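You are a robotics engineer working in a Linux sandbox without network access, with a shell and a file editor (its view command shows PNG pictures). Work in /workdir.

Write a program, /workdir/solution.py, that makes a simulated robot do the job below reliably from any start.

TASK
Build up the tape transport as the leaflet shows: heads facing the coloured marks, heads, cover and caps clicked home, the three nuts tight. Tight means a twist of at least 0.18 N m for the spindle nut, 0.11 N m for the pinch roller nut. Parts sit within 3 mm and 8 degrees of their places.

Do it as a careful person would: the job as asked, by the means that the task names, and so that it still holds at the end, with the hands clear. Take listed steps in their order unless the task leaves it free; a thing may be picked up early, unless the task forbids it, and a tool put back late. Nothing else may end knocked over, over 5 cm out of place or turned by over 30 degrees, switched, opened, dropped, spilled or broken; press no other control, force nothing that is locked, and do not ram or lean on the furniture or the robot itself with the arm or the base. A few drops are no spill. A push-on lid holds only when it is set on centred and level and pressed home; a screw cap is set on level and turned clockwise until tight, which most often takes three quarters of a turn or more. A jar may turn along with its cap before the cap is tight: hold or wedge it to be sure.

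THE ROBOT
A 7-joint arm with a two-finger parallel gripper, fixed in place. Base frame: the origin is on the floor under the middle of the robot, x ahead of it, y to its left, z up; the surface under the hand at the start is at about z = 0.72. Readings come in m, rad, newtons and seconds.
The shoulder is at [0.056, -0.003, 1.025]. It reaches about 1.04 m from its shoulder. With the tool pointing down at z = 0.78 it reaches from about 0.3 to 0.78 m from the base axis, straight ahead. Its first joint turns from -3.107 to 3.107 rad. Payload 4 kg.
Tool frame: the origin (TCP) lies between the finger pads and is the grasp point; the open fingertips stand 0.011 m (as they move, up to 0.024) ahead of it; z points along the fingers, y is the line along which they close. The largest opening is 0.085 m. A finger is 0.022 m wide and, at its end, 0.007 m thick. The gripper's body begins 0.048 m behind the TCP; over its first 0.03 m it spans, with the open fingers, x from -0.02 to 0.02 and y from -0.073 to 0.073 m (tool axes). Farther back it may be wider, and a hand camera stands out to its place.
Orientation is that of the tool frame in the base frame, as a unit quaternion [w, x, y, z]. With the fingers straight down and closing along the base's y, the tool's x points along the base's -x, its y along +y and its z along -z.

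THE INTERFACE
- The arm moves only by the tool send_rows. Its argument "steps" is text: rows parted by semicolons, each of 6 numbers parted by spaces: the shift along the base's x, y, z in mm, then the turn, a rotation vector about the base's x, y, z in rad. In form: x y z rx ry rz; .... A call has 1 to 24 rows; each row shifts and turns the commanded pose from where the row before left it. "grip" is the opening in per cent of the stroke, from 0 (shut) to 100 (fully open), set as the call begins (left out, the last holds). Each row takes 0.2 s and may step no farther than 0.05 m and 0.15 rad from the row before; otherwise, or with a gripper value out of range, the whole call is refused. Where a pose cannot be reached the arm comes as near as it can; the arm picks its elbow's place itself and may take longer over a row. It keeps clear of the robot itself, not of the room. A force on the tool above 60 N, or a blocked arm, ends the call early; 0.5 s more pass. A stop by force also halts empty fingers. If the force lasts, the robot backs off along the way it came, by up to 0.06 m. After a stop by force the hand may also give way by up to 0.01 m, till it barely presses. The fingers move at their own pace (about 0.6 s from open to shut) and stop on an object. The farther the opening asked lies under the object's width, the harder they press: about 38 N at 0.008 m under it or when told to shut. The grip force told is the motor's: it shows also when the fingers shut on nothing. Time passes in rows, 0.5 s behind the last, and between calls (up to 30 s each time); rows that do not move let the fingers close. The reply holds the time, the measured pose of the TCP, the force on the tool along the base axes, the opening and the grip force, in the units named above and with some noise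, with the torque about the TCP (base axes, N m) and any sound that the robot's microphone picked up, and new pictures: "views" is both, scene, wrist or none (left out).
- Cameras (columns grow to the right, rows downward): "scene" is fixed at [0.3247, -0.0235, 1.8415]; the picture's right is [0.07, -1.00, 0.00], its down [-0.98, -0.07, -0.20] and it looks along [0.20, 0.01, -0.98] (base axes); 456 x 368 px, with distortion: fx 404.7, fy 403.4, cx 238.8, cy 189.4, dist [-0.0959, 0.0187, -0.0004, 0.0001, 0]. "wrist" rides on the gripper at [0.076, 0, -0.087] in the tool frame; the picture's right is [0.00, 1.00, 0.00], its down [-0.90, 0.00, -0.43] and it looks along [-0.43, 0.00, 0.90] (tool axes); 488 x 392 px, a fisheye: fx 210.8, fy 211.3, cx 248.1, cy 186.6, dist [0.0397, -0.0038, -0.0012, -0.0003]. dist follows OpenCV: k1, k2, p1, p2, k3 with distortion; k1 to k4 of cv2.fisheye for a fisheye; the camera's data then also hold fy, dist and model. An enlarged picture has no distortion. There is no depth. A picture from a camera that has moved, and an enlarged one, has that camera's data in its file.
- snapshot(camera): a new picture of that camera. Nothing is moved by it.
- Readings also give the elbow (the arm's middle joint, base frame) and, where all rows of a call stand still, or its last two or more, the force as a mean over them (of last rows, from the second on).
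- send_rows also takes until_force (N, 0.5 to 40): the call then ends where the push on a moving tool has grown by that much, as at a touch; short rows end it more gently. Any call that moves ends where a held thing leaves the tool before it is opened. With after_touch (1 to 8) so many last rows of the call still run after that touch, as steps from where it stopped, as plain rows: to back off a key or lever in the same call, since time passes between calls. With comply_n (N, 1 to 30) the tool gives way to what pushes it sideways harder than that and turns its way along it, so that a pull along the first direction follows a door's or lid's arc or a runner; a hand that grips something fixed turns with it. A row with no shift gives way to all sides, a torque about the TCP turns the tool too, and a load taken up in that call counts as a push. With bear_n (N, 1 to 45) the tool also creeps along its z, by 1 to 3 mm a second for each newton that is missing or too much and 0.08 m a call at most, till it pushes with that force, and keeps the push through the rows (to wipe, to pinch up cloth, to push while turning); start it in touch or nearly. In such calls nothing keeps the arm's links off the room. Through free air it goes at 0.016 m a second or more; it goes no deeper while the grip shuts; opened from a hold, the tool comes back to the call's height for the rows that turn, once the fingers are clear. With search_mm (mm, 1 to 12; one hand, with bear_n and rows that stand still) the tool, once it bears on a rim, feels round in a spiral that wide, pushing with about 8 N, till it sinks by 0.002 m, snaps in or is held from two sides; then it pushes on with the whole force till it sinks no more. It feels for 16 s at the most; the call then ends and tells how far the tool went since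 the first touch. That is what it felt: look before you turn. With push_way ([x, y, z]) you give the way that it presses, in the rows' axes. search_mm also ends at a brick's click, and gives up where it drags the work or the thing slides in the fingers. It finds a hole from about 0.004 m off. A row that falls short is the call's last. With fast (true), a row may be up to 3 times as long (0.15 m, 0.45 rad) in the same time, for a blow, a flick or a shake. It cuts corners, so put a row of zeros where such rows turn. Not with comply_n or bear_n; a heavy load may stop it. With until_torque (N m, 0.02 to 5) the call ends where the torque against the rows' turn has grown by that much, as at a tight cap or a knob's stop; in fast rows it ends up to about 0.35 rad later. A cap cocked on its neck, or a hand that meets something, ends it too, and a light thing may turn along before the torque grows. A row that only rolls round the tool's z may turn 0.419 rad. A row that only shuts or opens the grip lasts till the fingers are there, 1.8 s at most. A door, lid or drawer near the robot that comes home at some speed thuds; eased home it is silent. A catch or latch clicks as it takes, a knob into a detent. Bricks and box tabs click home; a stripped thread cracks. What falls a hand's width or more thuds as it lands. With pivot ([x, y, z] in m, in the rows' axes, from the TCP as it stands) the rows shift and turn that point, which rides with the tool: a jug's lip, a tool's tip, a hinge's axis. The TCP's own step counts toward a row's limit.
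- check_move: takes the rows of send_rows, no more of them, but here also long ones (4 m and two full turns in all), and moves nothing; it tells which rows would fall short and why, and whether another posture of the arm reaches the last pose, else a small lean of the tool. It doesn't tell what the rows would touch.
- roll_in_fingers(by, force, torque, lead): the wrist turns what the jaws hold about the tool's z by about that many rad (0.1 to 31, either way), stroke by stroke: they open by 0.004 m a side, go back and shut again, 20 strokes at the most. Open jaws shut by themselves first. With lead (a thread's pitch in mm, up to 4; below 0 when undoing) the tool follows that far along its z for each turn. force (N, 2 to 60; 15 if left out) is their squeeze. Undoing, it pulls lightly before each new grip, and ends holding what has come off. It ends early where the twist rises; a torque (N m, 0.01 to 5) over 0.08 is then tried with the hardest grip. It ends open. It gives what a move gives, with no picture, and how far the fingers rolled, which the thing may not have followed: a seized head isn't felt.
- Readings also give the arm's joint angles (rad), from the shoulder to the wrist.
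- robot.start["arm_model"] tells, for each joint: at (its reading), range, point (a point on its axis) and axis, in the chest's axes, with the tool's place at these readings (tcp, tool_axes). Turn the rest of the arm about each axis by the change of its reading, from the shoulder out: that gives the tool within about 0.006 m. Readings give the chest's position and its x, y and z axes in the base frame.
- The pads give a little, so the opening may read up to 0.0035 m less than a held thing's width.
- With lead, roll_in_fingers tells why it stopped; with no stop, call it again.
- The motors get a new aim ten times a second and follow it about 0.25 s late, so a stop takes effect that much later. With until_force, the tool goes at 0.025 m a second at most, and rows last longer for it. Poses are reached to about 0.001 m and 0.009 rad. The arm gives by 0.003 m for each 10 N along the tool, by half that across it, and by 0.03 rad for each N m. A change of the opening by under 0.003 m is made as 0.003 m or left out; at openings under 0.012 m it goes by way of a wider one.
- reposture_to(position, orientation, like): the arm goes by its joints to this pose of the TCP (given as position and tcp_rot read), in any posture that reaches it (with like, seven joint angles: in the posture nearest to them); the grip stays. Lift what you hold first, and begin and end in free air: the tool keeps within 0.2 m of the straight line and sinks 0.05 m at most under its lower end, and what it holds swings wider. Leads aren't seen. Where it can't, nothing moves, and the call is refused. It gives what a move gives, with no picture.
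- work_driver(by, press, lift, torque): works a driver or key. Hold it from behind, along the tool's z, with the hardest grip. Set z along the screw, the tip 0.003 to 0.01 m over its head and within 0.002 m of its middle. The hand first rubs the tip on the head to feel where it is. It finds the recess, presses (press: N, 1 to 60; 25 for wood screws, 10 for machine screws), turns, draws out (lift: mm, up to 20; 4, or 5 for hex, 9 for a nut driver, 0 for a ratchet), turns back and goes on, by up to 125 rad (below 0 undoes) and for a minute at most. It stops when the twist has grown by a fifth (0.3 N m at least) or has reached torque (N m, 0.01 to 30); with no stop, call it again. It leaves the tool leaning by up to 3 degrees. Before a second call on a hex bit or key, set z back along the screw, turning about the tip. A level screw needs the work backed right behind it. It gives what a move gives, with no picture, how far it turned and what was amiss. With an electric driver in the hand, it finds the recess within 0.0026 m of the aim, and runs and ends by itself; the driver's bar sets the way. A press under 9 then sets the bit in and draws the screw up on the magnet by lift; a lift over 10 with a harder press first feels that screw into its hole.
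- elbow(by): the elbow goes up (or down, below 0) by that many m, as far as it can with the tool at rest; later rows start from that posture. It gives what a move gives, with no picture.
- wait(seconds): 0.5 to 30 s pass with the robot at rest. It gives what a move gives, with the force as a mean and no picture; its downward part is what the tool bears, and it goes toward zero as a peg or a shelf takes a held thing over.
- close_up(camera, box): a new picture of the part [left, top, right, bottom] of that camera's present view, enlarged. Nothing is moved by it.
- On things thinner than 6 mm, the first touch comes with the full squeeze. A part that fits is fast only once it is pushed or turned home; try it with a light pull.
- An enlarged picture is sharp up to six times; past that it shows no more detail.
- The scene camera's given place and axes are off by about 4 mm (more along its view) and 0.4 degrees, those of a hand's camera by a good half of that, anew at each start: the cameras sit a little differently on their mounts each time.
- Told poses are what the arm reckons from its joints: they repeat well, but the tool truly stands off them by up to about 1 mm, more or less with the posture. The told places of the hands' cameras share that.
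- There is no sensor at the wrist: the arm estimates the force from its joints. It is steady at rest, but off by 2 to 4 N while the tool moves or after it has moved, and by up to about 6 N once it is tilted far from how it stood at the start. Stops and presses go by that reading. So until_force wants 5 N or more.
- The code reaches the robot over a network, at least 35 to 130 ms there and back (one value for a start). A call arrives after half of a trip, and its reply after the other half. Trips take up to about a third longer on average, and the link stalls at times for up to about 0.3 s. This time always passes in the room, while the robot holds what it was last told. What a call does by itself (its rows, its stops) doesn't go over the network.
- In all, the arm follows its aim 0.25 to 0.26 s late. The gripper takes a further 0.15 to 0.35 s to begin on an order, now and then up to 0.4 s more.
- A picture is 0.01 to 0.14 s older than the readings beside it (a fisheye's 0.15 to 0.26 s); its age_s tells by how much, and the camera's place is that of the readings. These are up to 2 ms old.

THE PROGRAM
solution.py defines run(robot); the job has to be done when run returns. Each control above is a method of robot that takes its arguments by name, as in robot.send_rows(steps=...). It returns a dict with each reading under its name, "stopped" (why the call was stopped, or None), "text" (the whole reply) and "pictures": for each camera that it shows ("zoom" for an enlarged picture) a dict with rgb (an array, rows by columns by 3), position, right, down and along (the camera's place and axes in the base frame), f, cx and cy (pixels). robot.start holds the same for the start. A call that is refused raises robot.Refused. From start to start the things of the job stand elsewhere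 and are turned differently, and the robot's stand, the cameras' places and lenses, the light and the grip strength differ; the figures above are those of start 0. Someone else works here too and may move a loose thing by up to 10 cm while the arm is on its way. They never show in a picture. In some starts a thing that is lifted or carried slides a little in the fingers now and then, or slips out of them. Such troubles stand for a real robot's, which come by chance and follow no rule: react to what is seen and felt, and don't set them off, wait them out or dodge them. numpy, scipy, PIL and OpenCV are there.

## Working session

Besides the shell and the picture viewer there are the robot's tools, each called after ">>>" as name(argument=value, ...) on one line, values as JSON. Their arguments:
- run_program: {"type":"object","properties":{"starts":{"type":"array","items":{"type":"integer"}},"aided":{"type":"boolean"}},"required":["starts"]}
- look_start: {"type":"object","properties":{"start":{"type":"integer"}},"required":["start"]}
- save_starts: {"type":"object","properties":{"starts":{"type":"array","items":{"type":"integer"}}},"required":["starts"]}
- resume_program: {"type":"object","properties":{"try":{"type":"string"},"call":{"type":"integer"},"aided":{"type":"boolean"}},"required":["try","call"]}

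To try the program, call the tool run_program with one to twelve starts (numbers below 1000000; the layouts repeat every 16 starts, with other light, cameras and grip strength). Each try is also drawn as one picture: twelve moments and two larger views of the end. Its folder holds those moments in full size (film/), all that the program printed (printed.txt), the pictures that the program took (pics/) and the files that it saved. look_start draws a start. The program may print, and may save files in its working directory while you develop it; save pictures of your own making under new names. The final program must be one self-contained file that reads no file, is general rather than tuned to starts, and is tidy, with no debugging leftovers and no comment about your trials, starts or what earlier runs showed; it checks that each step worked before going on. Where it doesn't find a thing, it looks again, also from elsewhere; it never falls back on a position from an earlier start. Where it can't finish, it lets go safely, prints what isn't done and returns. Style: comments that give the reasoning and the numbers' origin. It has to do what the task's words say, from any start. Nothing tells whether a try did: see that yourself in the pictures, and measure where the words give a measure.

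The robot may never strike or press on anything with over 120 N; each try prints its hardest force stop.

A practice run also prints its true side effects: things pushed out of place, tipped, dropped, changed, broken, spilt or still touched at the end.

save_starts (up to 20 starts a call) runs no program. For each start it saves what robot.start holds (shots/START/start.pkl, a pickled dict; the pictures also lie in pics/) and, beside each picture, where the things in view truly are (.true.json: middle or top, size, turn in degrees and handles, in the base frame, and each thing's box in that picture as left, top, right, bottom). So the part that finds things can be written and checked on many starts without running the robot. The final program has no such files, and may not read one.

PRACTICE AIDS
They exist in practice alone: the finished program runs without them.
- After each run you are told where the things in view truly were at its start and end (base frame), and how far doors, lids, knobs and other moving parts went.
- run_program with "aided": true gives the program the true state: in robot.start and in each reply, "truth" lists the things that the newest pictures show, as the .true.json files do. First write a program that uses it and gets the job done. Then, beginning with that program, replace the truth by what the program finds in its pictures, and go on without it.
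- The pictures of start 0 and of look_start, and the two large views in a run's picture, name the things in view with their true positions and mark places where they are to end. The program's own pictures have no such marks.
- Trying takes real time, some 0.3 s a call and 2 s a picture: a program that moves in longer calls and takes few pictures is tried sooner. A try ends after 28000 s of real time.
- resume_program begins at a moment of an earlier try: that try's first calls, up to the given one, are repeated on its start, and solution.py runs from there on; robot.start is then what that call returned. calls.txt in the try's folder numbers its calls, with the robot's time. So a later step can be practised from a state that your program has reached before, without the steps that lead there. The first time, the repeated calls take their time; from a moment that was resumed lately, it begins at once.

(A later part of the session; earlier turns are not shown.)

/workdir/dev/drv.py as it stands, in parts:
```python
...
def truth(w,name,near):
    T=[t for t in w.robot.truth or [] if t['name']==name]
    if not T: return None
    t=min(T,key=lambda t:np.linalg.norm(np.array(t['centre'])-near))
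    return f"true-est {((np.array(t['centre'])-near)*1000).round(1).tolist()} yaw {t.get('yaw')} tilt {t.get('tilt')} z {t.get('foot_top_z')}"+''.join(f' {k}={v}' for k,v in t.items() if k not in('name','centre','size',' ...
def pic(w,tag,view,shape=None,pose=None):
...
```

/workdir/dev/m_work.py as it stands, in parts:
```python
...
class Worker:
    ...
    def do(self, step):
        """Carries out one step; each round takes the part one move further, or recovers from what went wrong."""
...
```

```bash
cd /workdir
grep "^#" runs/021_start1/log.txt | grep -v "CHECKP\|^# local\|bear 6" | cut -c1-150 | sed -E 's/ z \[[0-9., ]*\]//; s/true-est/T/' | awk '/=====/{n++} n<=12 || /SETBACK|RECOV|held/' | head -90
```

```text
# survey [('head cover', 0.71), ('reel table', 0.58), ('reel table', 0.54), ('pinch roller nut', 0.67), ('spindle nut', 0.59), ('guide roller', 0.57),
# ===== erase head [71.0, -198.9, -31.4] up [-0. -1. -0.] 0.64 T [1.5, 1.5, 0.2] yaw -166.0 tilt 90
# plan w29 sp24 final=False cost 16.0 lean 0/90 [6.0, -20.8, 7.5]
# sighted erase head 0.82 [0.1, 0.6, 0.1] T [1.5, 1.5, 0.2] yaw -166.0 tilt 90
# SETBACK what the fingers shut on hasn't the width of the erase head | 
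# RECOVERED None
# ===== erase head [69.5, -200.0, -31.0] up [-0. -1. -0.] 0.64 T [1.1, 0.6, -0.2] yaw -168.0 tilt 90
# plan w29 sp24 final=False cost 19.8 lean 0/90 [6.0, -19.8, 7.5]
# sighted erase head 0.81 [0.1, 0.2, 0.0] T [1.1, 0.6, -0.2] yaw -168.0 tilt 90
# SETBACK what the fingers shut on hasn't the width of the erase head | 
# RECOVERED None
# ===== erase head [67.7, -201.4, -31.2] up [-0. -1. -0.] 0.66 T [0.8, 1.0, 0.0] yaw -170.0 tilt 90
# plan w29 sp12 final=False cost 17.9 lean 0/90 [3.0, -21.8, 7.5]
# sighted erase head 0.86 [-0.1, 0.2, 0.1] T [0.8, 1.0, 0.0] yaw -170.0 tilt 90
# held 0.72 tool [1.3, -0.0, 0.7] [-0.02  0.02 -0.03] world [1.2, -0.7, -0.7] T [-0.1, 0.9, -2.3] yaw -126.0 tilt 89
# ===== erase head [16.8, 0.6, 8.9] up [-0. -1.  0.] 0.6 T [1.1, 0.8, -0.1] yaw -136.0 tilt 90
# plan w23 sp12 final=True cost 5.2 lean 60/30 [-0.5, -14.2, 29.6]
# sighted erase head 0.81 [0.0, 1.2, -0.6] T [1.1, 0.8, -0.1] yaw -136.0 tilt 90
# SETBACK the hand didn't arrive (stopped in row 11: the held thing left the tool; the commanded pose is now the measured one) | stopped in row 11: th
# RECOVERED [-17.9, 23.9, 41.6]
# ===== erase head [17.0, 33.6, 8.6] up [-0. -1.  0.] 0.7 T [0.8, 1.8, 0.2] yaw -122.0 tilt 90
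# plan w23 sp12 final=False cost 8.1 lean 15/105 [-0.5, -21.5, 5.3]
# sighted erase head 0.9 [0.2, 0.4, 0.2] T [0.8, 1.8, 0.2] yaw -122.0 tilt 90
# held 0.83 tool [-1.2, 0.2, 1.8] [-0.   -0.02 -0.02] world [0.6, 1.5, -1.4] T [-0.6, -1.0, 1.2] yaw -116.0 tilt 89
# ===== erase head [16.9, -2.3, 8.7] up [-0. -1. -0.] 0.67 T [1.0, 1.6, 0.1] yaw -136.0 tilt 90
# plan w23 sp12 final=True cost 5.2 lean 60/30 [-0.5, -14.2, 29.6]
# sighted erase head 0.8 [-0.1, 1.0, -0.5] T [1.0, 1.6, 0.1] yaw -136.0 tilt 90
# held 0.77 tool [-0.7, 0.2, 0.0] [-0.01  0.02  0.  ] world [-0.2, 0.6, 0.3] T [1.2, -0.4, 1.0] yaw -90.0 tilt 0
# bear 15 [0.5, 0.6, 2.9] -> [0.5, 0.5, -0.6] [-2.  1. 12.] heard: snap
# insert True [0.4, 0.6, -0.6]
# sighted erase head 0.92 [-0.2, -0.2, -0.4] T [0.2, 0.2, 0.2] yaw -90.0 tilt 1
# ===== record head [5.6, -388.3, -36.0] up [-0.02 -0.72 -0.69] 0.67 T [1.5, 0.6, -0.2] yaw -90.0 tilt 133
# plan w23 sp12 final=False cost 11.6 lean 11/145 [-0.5, -15.8, -6.3]
# sighted record head 0.8 [0.4, 0.6, 0.2] T [1.5, 0.6, -0.2] yaw -90.0 tilt 133
# held 0.69 tool [-2.6, 0.0, 3.4] [-0.03 -0.02 -0.02] world [0.0, 1.3, -4.1] T [0.5, -0.4, 4.1] yaw -142.0 tilt 89
# ===== record head [17.5, -1.9, 8.5] up [-0. -1.  0.] 0.65 T [0.4, 1.3, 0.2] yaw -131.0 tilt 90
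# plan w23 sp12 final=True cost 5.4 lean 60/30 [-0.5, -14.2, 29.6]
# sighted record head 0.84 [-0.2, 0.3, -0.2] T [0.4, 1.3, 0.2] yaw -131.0 tilt 90
# held 0.76 tool [-0.4, 0.2, 0.5] [ 0.02  0.03 -0.  ] world [-0.2, 0.7, -0.2] T [1.4, -0.5, 1.0] yaw -91.0 tilt 1
# bear 15 [0.4, 1.3, 3.8] -> [0.4, 1.0, -1.0] [-1.  1. 11.] heard: snap
# insert True [0.4, 1.1, -0.9]
# sighted record head 0.89 [-0.3, -0.1, -0.3] T [0.3, 0.2, 0.2] yaw -90.0 tilt 1
# ===== play head [158.6, -203.5, -31.2] up [-0. -1. -0.] 0.58 T [1.9, 1.3, 0.0] yaw -155.0 tilt 90
# plan w29 sp12 final=False cost 9.4 lean 10/90 [-3.6, -20.5, 7.5]
# sighted play head 0.77 [0.5, 0.1, -0.2] T [1.9, 1.3, 0.0] yaw -155.0 tilt 90
# held 0.79 tool [-1.3, 0.2, 1.5] [-0.01  0.03 -0.01] world [-1.0, 0.4, -1.7] T [1.7, 0.5, 2.0] yaw 88.0 tilt 90
# ===== play head [19.1, -0.4, 8.8] up [-0. -1. -0.] 0.61 T [0.9, 1.8, 0.0] yaw -137.0 tilt 90
# plan w23 sp12 final=True cost 5.2 lean 60/30 [-0.5, -14.2, 29.6]
# sighted play head 0.8 [-0.1, 0.9, -0.5] T [0.9, 1.8, 0.0] yaw -137.0 tilt 90
# held 0.79 tool [-1.6, 0.1, 1.2] [-0.03 -0.02 -0.01] world [-0.1, 2.0, -0.2] T [1.1, -1.8, 1.0] yaw -90.0 tilt 1
# bear 15 [-0.0, 0.1, 5.6] -> [0.2, 0.0, 5.5] [-3. -1. 14.] 
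# bear 20 [0.2, 0.0, 5.5] -> [-0.0, 2.8, -1.2] [-1. -2. 10.] the tool went since the first touch: [-0.0003, 0.0028, -0.0067] | heard: snap | stopped i
# insert True [-0.0, 2.7, -1.2]
# sighted play head 0.91 [-0.8, -0.0, -0.1] T [0.4, 1.2, 0.2] yaw -91.0 tilt 2
# ===== head cover [156.6, 315.6, -25.1] up [0. 0. 1.] 0.56 T [0.4, 2.2, -1.2] yaw -9.0 tilt 0
# plan w38 sp12 final=True cost 0.3 lean 0/0 [0.0, 0.0, 41.4]
# sighted head cover 0.81 [-0.1, 0.7, 0.1] T [0.4, 2.2, -1.2] yaw -9.0 tilt 0
# held 0.75 tool [0.1, 0.1, 2.5] [ 0.01  0.   -0.01] world [-0.1, -0.1, -2.5] T [0.6, 0.6, 1.5] yaw -90.0 tilt 0
# bear 15 [0.4, -0.1, -0.1] -> [0.5, -0.0, -0.4] [-2.  1. 13.] 
# bear 23 [0.5, -0.0, -0.4] -> [0.6, -0.1, -0.6] [-3.  2. 22.] 
# insert True [0.5, -0.0, -0.3]
# sighted head cover 0.91 [-0.1, 0.2, 0.1] T [0.9, 0.2, 1.3] yaw -90.0 tilt 0
# bear 36 [0.6, -0.9, 9.3] -> [0.6, -0.5, 7.8] [-10.   2.  30.] heard: snap
# PRESS True
# ===== pinch roller [192.0, -387.8, -37.5] up [-0.    0.59  0.8 ] 0.66 T [2.1, 0.7, 1.3] yaw 13.0 tilt 37
# plan w34 sp12 final=False cost 7.7 lean 32/60 [17.4, 0.0, 22.2]
# sighted pinch roller 0.84 [0.1, 0.2, 0.1] T [2.1, 0.7, 1.3] yaw 13.0 tilt 37
# held 0.83 tool [-1.0, 0.2, 1.1] [0.   0.01 0.01] world [-0.3, -0.4, -1.4] T [1.4, 1.1, 0.8] yaw -30.0 tilt 1
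# held 0.82 tool [-0.6, 0.0, 0.7] [-0.03  0.02  0.  ] world [-0.5, -0.4, -0.7] T [2.0, 1.6, 1.0] yaw 20.0 tilt 1
# held 0.65 tool [0.2, 0.2, -0.4] [ 0.02  0.   -0.  ] world [0.2, -0.2, 0.4] T [1.5, 1.5, -0.1] yaw 87.0 tilt 0
# held 0.71 tool [0.1, 0.2, 0.1] [ 0. -0. -0.] world [0.1, -0.2, -0.1] T [1.7, 1.2, 0.2] yaw -77.0 tilt 0
# held 0.86 tool [-0.0, 0.1, 0.7] [ 0.02 -0.06 -0.  ] world [-0.0, -0.1, -0.7] T [1.9, 0.8, 0.3] yaw 137.0 tilt 1
# held 0.83 tool [0.1, 0.1, 0.3] [-0.   -0.02  0.  ] world [0.1, -0.1, -0.3] T [1.4, 1.1, 0.3] yaw -76.0 tilt 0
# held 0.85 tool [-0.2, 0.1, 0.5] [-0.01 -0.02 -0.  ] world [-0.3, -0.0, -0.5] T [1.8, 1.1, 0.7] yaw 28.0 tilt 0
# held 0.75 tool [-0.1, 0.1, 0.9] [ 0.   -0.02  0.  ] world [-0.1, -0.1, -0.9] T [1.8, 1.6, 0.9] yaw -65.0 tilt 0
# held 0.72 tool [-0.3, 0.2, 0.9] [ 0.01  0.03 -0.  ] world [-0.3, -0.0, -0.9] T [2.3, 1.2, 1.7] yaw 76.0 tilt 3
# SETBACK the hand didn't arrive (stopped in row 3: the held thing left the tool; the commanded pose is now the measured one) | stopped in row 3: the 
# RECOVERED [-122.2, 219.9, 9.1]
# held 0.8 tool [0.5, 0.1, 0.6] [ 0.04 -0.02  0.  ] world [0.5, -0.2, -0.6] T [1.1, 1.4, -0.3] yaw 54.0 tilt 1
# held 0.82 tool [0.3, 0.2, 0.3] [-0.    0.01  0.  ] world [0.2, -0.3, -0.3] T [1.0, 1.5, 0.3] yaw 159.0 tilt 0
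```

```bash
cd /workdir; ls dev; wc -l dev/m_*.py; cat solution.py
```

```text
__pycache__
base.py
collect.py
data.py
deck.pkl
deck2.pkl
drv.py
eyes.pkl
lg.sh
m_arm.py
m_bench.py
m_find.py
m_fit.py
m_geom.py
m_kinds.py
m_model.py
m_plan.py
m_view.py
m_work.py
meas_deck.py
meas_deck2.py
meas_parts.py
meas_parts2.py
measure.py
ortho.py
sheet.py
t_big.py
t_cand.py
t_class.py
t_class2.py
t_col.py
t_cov.py
t_crops.py
t_deck.py
t_edges.py
t_find.py
t_hand.py
t_insp.py
t_mosaic.py
t_plan.py
t_rob.py
tap.py
  131 dev/m_arm.py
  160 dev/m_bench.py
  298 dev/m_find.py
  105 dev/m_fit.py
  170 dev/m_geom.py
  159 dev/m_kinds.py
  124 dev/m_model.py
  196 dev/m_plan.py
   93 dev/m_view.py
  278 dev/m_work.py
 1714 total
import sys; sys.path.insert(0,'/workdir/dev')
from drv import *
def run(robot):
    job(robot,nuts=False)
```

```bash
cd /workdir/dev; cat m_geom.py m_view.py m_model.py
```

```text
import collections
import copy
import functools
import itertools

import numpy as np
import cv2
from scipy.spatial.transform import Rotation

MM = 0.001
UP = np.array([0.0, 0.0, 1.0])


# ---------------------------------------------------------------- geometry

def turn(vector):
    return Rotation.from_rotvec(vector).as_matrix()


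def turn_vector(matrix):
    return Rotation.from_matrix(matrix).as_rotvec()


def unit(v):
    return v / np.maximum(np.linalg.norm(v, axis=-1, keepdims=True), 1e-12)


def angle(a, b):
    return float(np.arccos(np.clip(unit(a) @ unit(b), -1, 1)))


def swing(a, b):
    """The least turn that takes direction a to direction b."""
    axis = np.cross(a, b)
    if np.linalg.norm(axis) < 1e-9:
        axis = np.cross(a, np.roll(a, 1) + [0.1, 0.2, 0.3])
    return turn(unit(axis) * angle(a, b))


class Pose:
    """A rigid placement: points go by R, then by p."""

    def __init__(self, R=np.eye(3), p=(0, 0, 0)):
        self.R, self.p = np.array(R, float), np.array(p, float)

    def __mul__(self, other):
        return Pose(self.R @ other.R, self(other.p))

    def __call__(self, points):
        return np.asarray(points) @ self.R.T + self.p

    def inverse(self):
        return Pose(self.R.T, -self.R.T @ self.p)

    def shifted(self, by):
        return Pose(self.R, self.p + by)

    def nudged(self, step):
        """Shifted by step[:3] and turned about its own origin by step[3:]."""
        return Pose(turn(step[3:]) @ self.R, self.p + step[:3])

    @property
    def z(self):
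        return self.R[:, 2]


class Shape:
    """A thing as convex solids, which hide what is behind them, and the edges that show in a picture.

    It is described in mm and kept in m. Edges are sampled every `step` mm.
    """

    def __init__(self, step=2.0):
        self.step = step
        self.points, self.tangents = np.zeros((0, 3)), np.zeros((0, 3))
        self.solids = []      # each: outward normals, offsets
        self.bounds = []      # each solid's least and greatest corner
        self.barrels = []     # x, y, radius, z from, z to: their outline depends on the view

    def add(self, points, tangents):
        self.points = np.vstack([self.points, points * MM])
        self.tangents = np.vstack([self.tangents, np.broadcast_to(tangents, points.shape)])

    def line(self, a, b):
        a, b = np.array(a, float), np.array(b, float)
        n = max(1, int(np.linalg.norm(b - a) / self.step + 0.23))
        self.add(a + np.outer((np.arange(n) + 0.5) / n, b - a), unit(b - a))

    def loop(self, corners):
        for a, b in zip(corners, np.roll(corners, 1, 0)):
            self.line(a, b)

    def rect(self, x0, x1, y0, y1, z):
        self.loop([(x0, y0, z), (x1, y0, z), (x1, y1, z), (x0, y1, z)])

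    def ring(self, r, z, x=0, y=0):
        a = np.linspace(0, 2 * np.pi, max(8, int(2 * np.pi * r / self.step)), endpoint=False)
        self.add(np.c_[x + r * np.cos(a), y + r * np.sin(a), z + 0 * a], np.c_[-np.sin(a), np.cos(a), 0 * a])

    def prism(self, outline, z0, z1):
        """A solid without edges over a convex, anticlockwise outline."""
        outline = np.array(outline, float)
        side = unit(np.roll(outline, -1, 0) - outline)
        normals = np.vstack([np.c_[side[:, 1], -side[:, 0], 0 * side[:, 0]], UP, -UP])
        offsets = np.r_[np.sum(normals[:-2, :2] * outline, 1), z1, -z0]
        self.solids.append((normals, offsets * MM))
        self.bounds.append((np.r_[outline.min(0), z0] * MM, np.r_[outline.max(0), z1] * MM))

    def block(self, x0, x1, y0, y1, z0, z1):
        self.prism([(x0, y0), (x1, y0), (x1, y1), (x0, y1)], z0, z1)

    def box(self, x0, x1, y0, y1, z0, z1):
        self.block(x0, x1, y0, y1, z0, z1)
        self.rect(x0, x1, y0, y1, z0)
        self.rect(x0, x1, y0, y1, z1)
        for x in (x0, x1):
            for y in (y0, y1):
                self.line((x, y, z0), (x, y, z1))

    def barrel(self, r, z0, z1, x=0, y=0, rings=(0, 1)):
        """An upright cylinder; rings tells which of its ends (0 lower, 1 upper) show as edges."""
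        a = np.linspace(0, 2 * np.pi, 16, endpoint=False)
        self.prism(np.c_[x + r * np.cos(a), y + r * np.sin(a)], z0, z1)
        self.barrels.append(np.array([x, y, r, z0, z1]) * MM)
        for end in rings:
            self.ring(r, (z0, z1)[end], x, y)

    def edges(self, eye):
        """All edge points and tangents for an eye at this place in the shape's frame."""
        points, tangents = [self.points], [self.tangents]
        for x, y, r, z0, z1 in self.barrels:
            n = max(1, int((z1 - z0) / (self.step * MM) + 0.23))
            z = z0 + (z1 - z0) * (np.arange(n) + 0.5) / n
            bearing = np.arctan2(eye[1] - y, eye[0] - x)
            half = np.arccos(min(1.0, r / max(np.hypot(eye[0] - x, eye[1] - y), 1e-9)))
            for a in (bearing - half, bearing + half):
                points.append(np.c_[x + r * np.cos(a) + 0 * z, y + r * np.sin(a) + 0 * z, z])
                tangents.append(np.tile(UP, (n, 1)))
        return np.vstack(points), np.vstack(tangents)

    def hides(self, points, eye, grow=-0.12 * MM):
        """Which of the points have one of the solids, grown by this much, between them and the eye."""
        hidden = np.zeros(len(points), bool)
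        for normals, offsets in self.solids:
            here = points @ normals.T - offsets - grow
            rate = (normals @ eye - offsets - grow) - here
            at = -here / np.where(np.abs(rate) < 1e-12, 1e-12, rate)
            enter = np.where(rate < 0, at, 0).max(1)
            leave = np.where(rate >= 0, at, 1).min(1)
            hidden |= np.maximum(enter, 0) < np.minimum(leave, 1)
        return hidden

    def gaps(self, centres, radii, limit):
        """For each solid, its least gap to each set of balls (3, balls, sets), up to the limit; too small off a corner."""
        least = np.full((len(self.solids), centres.shape[2]), limit)
        lowest, highest = (centres - radii[:, None]).min(1), (centres + radii[:, None]).max(1)
        for row, (normals, offsets), (low, high) in zip(least, self.solids, self.bounds):
            sets = np.flatnonzero(np.all((lowest < high[:, None] + limit) & (highest > low[:, None] - limit), 0))
            if not len(sets):
                continue
            points = centres[..., sets]
            rough = np.linalg.norm(points - np.clip(points, low[:, None, None], high[:, None, None]), axis=0)
            near = rough - radii[:, None] < limit
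            distance = (normals @ points[:, near] - offsets[:, None]).max(0)
            rough[near] = np.where(distance > 0, np.maximum(distance, rough[near]), distance)
            row[sets] = np.minimum((rough - radii[:, None]).min(0), limit)
        return least

    def gap(self, centres, radii):
        return self.gaps(centres.T[..., None], radii, 0.04).min()
from m_geom import *


# ---------------------------------------------------------------- pictures and fitting

def camera_pose(picture):
    """The told pose of a picture's camera: x right, y down, z along the view."""
    axes = np.array([picture["right"], picture["down"], picture["along"]], float).T
    return Pose(Rotation.from_matrix(axes).as_matrix(), picture["position"])


class View:
    """An enlarged (so undistorted) picture, its camera, and the things known to stand in the way."""

    def __init__(self, picture, camera, screens=()):
        self.rgb = np.ascontiguousarray(picture["rgb"])
        self.camera = camera
        self.f, self.centre = picture["f"], np.array([picture["cx"], picture["cy"]])
        self.screens = list(screens)
        self.tensors = {}

    def project(self, points):
        c = (points - self.camera.p) @ self.camera.R
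        return c[..., :2] / np.maximum(c[..., 2:], 1e-3) * self.f + self.centre

    def rays(self, pixels):
        xy = (np.asarray(pixels, float) - self.centre) / self.f
        return unit(np.concatenate([xy, np.ones_like(xy[..., :1])], -1)) @ self.camera.R.T

    def scale(self, point):
        """Pixels per metre at this point."""
        return self.f / max((point - self.camera.p) @ self.camera.z, 0.02)

    def shows(self, points, margin=3):
        uv = self.project(points)
        seen = np.all((uv > margin) & (uv < np.array(self.rgb.shape[1::-1]) - 1 - margin), 1)
        for shape, pose in self.screens:
            back = pose.inverse()
            seen[seen] = ~shape.hides(back(points[seen]), back(self.camera.p), 0.5 * MM)
        return seen

    def tensor(self, blur):
        """Colour gradients of the log picture (the hand's shadow scales brightness), as a double-angle vector."""
        if blur not in self.tensors:
            self.tensors[blur] = edge_tensor(np.log(self.rgb.astype(np.float32) + 12), blur)
        return self.tensors[blur]


def edge_tensor(image, blur):
    smooth = cv2.GaussianBlur(image, (0, 0), blur)
    gx, gy = (cv2.Sobel(smooth, cv2.CV_32F, dx, 1 - dx) * (blur / 3.2) for dx in (1, 0))
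    return np.dstack([(gx * gx - gy * gy).mean(2), 2 * (gx * gy).mean(2)])


def sample(image, pixels):
    pixels = np.asarray(pixels, np.float32)
    flat = pixels.reshape(-1, 1, 2) if pixels.ndim == 2 else pixels
    out = cv2.remap(image, flat, None, cv2.INTER_LINEAR, borderMode=cv2.BORDER_REPLICATE)
    return out.reshape(pixels.shape[:-1] + image.shape[2:])


def outline(shape, pose, view):
    """The edge points of a placed shape that this view shows: indices, places, pixels, normals in the picture."""
    eye = pose.inverse()(view.camera.p)
    points, tangents = shape.edges(eye)
    index = np.flatnonzero(~shape.hides(points, eye))
    index = index[view.shows(pose(points[index]))]
    world = pose(points[index])
    uv = view.project(world)
    along = view.project(world + 1e-4 * tangents[index] @ pose.R.T) - uv
    # An edge that points at the camera has no direction in the picture.
    keep = np.linalg.norm(along, axis=1) > 0.25e-4 * view.scale(pose.p)
    along = unit(along[keep])
    return index[keep], world[keep], uv[keep], np.c_[-along[:, 1], along[:, 0]]


def nearest_edges(view, uv, normal, reach):
    """For each point the offset (px) along its normal to the likeliest edge within reach, and that edge's quality."""
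    blur = 1.2 if reach < 9 else 2.0
    s = np.arange(-np.ceil(reach) - 1, np.ceil(reach) + 2)
    grid = uv[:, None] + s[None, :, None] * normal[:, None]
    side = np.c_[normal[:, 1], -normal[:, 0]][:, None] * 2 * blur
    tensor = sum(sample(view.tensor(blur), grid + k * side) for k in (-1, 0, 1)) / 3
    double = np.c_[normal[:, 0] ** 2 - normal[:, 1] ** 2, 2 * normal[:, 0] * normal[:, 1]]
    aligned = np.einsum("nsk,nk->ns", tensor, double)
    # The step in log brightness, less what runs more than some 20 degrees askew.
    step = np.sqrt(np.maximum(3 * aligned - 2 * np.linalg.norm(tensor, axis=2), 0))
    left, mid, right = step[:, :-2], step[:, 1:-1], step[:, 2:]
    quality = np.where((mid >= left) & (mid > right), mid ** 2 / (mid ** 2 + 0.05 ** 2), 0)
    best = np.argmax(quality * (1 + 0.15 * np.log(mid + 0.05)) * np.exp(-(s[1:-1] / reach) ** 2), 1)
    pick = (np.arange(len(uv)), best)
    fine = 0.5 * (left[pick] - right[pick]) / np.minimum(left[pick] - 2 * mid[pick] + right[pick], -1e-9)
    return s[1:-1][best] + np.clip(fine, -0.5, 0.5), quality[pick]
from m_view import *


# ---------------------------------------------------------------- the kit
# All sizes are in mm and were measured by fitting these outlines to close pictures.
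# Deck frame: origin in the middle of its plate, x from the coloured marks to the reels, z up.

BLOCK_TOP = 8.0
SLOTS = {"erase head": (-56, 52), "record head": (-56, 22), "play head": (-56, -8)}
COVER_PLACE = (-56, 22)
GUIDE_POSTS = [(-50, 124), (-36, -126)]
PINCH_POST = (-74, -70)
SPINDLES = [(52, 82), (52, -82)]
COLLAR_TOP = 4.0
GUIDE_TOP, PINCH_TOP, SPINDLE_TOP, PIN_TOP = 27.5, 29.0, 31.0, 22.0
BOARD_LEVEL, DESK_LEVEL = -40.0, -52.0
HOLDER = (98, 132, -346, -200)


def deck_shape():
    s = Shape(2.5)
    s.block(-105, 105, -150, 150, BOARD_LEVEL, 0)
    s.rect(22.8, 37.2, -18.15, 18.15, 0)
    for side in (-1, 1):
        s.block(-107, 107, *sorted((side * 150, side * 160)), BOARD_LEVEL, 1)
        s.line((-105, side * 150.1, 0.9), (105, side * 150.1, 0.9))
        s.barrel(3, BLOCK_TOP, PIN_TOP - 1, -56, 22 + side * 50.5, rings=())
        s.ring(1.9, PIN_TOP, -56, 22 + side * 50.5)
    s.block(-76, -36, -36, 80, 0, BLOCK_TOP)
    s.rect(-76, -36, -36, 80, BLOCK_TOP)
    for x, y in SLOTS.values():
        s.rect(x - 3.25, x + 3.25, y - 6.25, y + 6.25, BLOCK_TOP)
        s.rect(-88.13, -79.87, y - 12.2, y + 12.2, 0)
    for x, y in SPINDLES:
        s.ring(40.1, 0, x, y)
    posts = [(at, 8, 3, GUIDE_TOP) for at in GUIDE_POSTS] + [(at, 12, 4, SPINDLE_TOP) for at in SPINDLES]
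    for at, collar, radius, top in posts + [(PINCH_POST, 9, 3, PINCH_TOP), ((-51, -70), 6, 3, 19.5)]:
        s.barrel(collar - 0.07, 0, 2.8, *at, rings=(0,))
        s.barrel(radius, 2.8, top - 1, *at, rings=())
        s.ring(radius - 1.05, top, *at)
    return s


def board_shape():
    """The work board with its slotted head rest, in the deck's frame."""
    s = Shape(6)
    s.block(-120, 200, -380, 380, DESK_LEVEL, BOARD_LEVEL)
    s.rect(-120, 200, -380, 380, BOARD_LEVEL)
    s.block(*HOLDER, BOARD_LEVEL, BOARD_LEVEL + 10)
    s.rect(*HOLDER, BOARD_LEVEL + 10)
    return s


def ground(x, y):
    """The level of the plate, the board or the desk at these places (deck frame, m)."""
    def within(x0, x1, y0, y1):
        return (x > x0 * MM) & (x < x1 * MM) & (y > y0 * MM) & (y < y1 * MM)

    return MM * np.select([within(-76, -36, -36, 80), within(-106, 106, -160, 160), within(*HOLDER), within(-120, 200, -380, 380)],
                          [BLOCK_TOP, 0, BOARD_LEVEL + 10, BOARD_LEVEL], DESK_LEVEL)


def slab(*sides):
    s = Shape(8)
    s.box(*sides)
    return s


DECK, BOARD = deck_shape(), board_shape()
DESK = slab(-900, 900, -1500, 1500, DESK_LEVEL - 50, DESK_LEVEL)
LEAFLET = slab(0, 60, -205, 205, 0, 320)
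LEAFLET_ON_DECK = Pose(turn([0, np.radians(35), 0]), np.array([220, 0, DESK_LEVEL]) * MM)


# ---------------------------------------------------------------- the hand

PAD_HALF, PAD_THICK, PAD_LENGTH = 11 * MM, 8 * MM, 37.5 * MM
STROKE = 0.085


def tip_ahead(opening):
    """How far the fingertips stand ahead of the TCP: they swing on a link of 57.5 mm, 11 mm ahead when open."""
    return np.sqrt(0.0575 ** 2 - (opening / 2 - 0.0057) ** 2) - 0.033


def hand_balls(opening):
    """The hand as balls in the tool frame (x, y, z, radius), fine at the fingertips and coarse behind."""
    half, tip = opening / 2 / MM, tip_ahead(opening) / MM
    balls = []

    def bar(xs, a, b, radius, n):
        for x in xs:
            for y, z in np.linspace(a, b, n):
                balls.extend([(x, y, z, radius), (x, -y, z, radius)])

    for y in (half + 1, half + 4, half + 7):
        bar(np.linspace(-10, 10, 7), (y, tip - 1), (y, tip - 1), 1, 1)
    bar((-9, -3, 3, 9), (half + 2, tip - 4), (half + 2, tip - 36), 2, 9)
    bar((-9, -3, 3, 9), (half + 6, tip - 4), (half + 6, tip - 36), 2, 9)
    bar((-3, 3), (half + 8, tip - 22), (half + 25.5, tip - 51), 6, 6)
    bar((-13, 0, 13), (half + 7.5, tip - 44.5), (13.2, -77.5), 7, 7)
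    knuckle = 0.8 * (1 - opening / STROKE)
    outer = (30.6 + 31.5 * np.cos(knuckle) + 4.1 * np.sin(knuckle), -83.5 + 31.5 * np.sin(knuckle) - 4.1 * np.cos(knuckle))
    bar((-7, 7), (half + 25.5, tip - 51), outer, 8, 6)
    bar((0,), (20, -88), (45, -85), 20, 2)
    balls += [(0, 0, z, 45) for z in range(-115, -320, -25)]
    # The hand camera on its bracket, and the housing on the wrist above it.
    bar((82,), (10, -102), (10, -102), 22, 1)
    bar((55,), (8, -118), (8, -118), 18, 1)
    bar((66,), (22, -168), (22, -168), 28, 1)
    bar((-44,), (8, -98), (8, -118), 22, 2)
    return np.array(balls) * MM


def finger_shape(opening):
    """What the fingers hide from the hand's camera, in the tool frame."""
    s, half, tip = Shape(), opening / 2 / MM, tip_ahead(opening) / MM
    for side in (-1, 1):
        s.block(-11, 11, *sorted((side * (half + 0.5), side * (half + 8))), tip - 37.5, tip)
        s.block(-9, 9, *sorted((side * (half + 8), side * (half + 32))), tip - 60, tip - 15)
        s.block(-20, 20, *sorted((side * min(half, 0.6 * half + 5), side * 73)), tip - 55, tip - 39)
        s.block(-20, 20, *sorted((side * 5, side * 73)), -85, tip - 55)
    s.block(-38, 38, -45, 45, -150, -66)
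    return s
```

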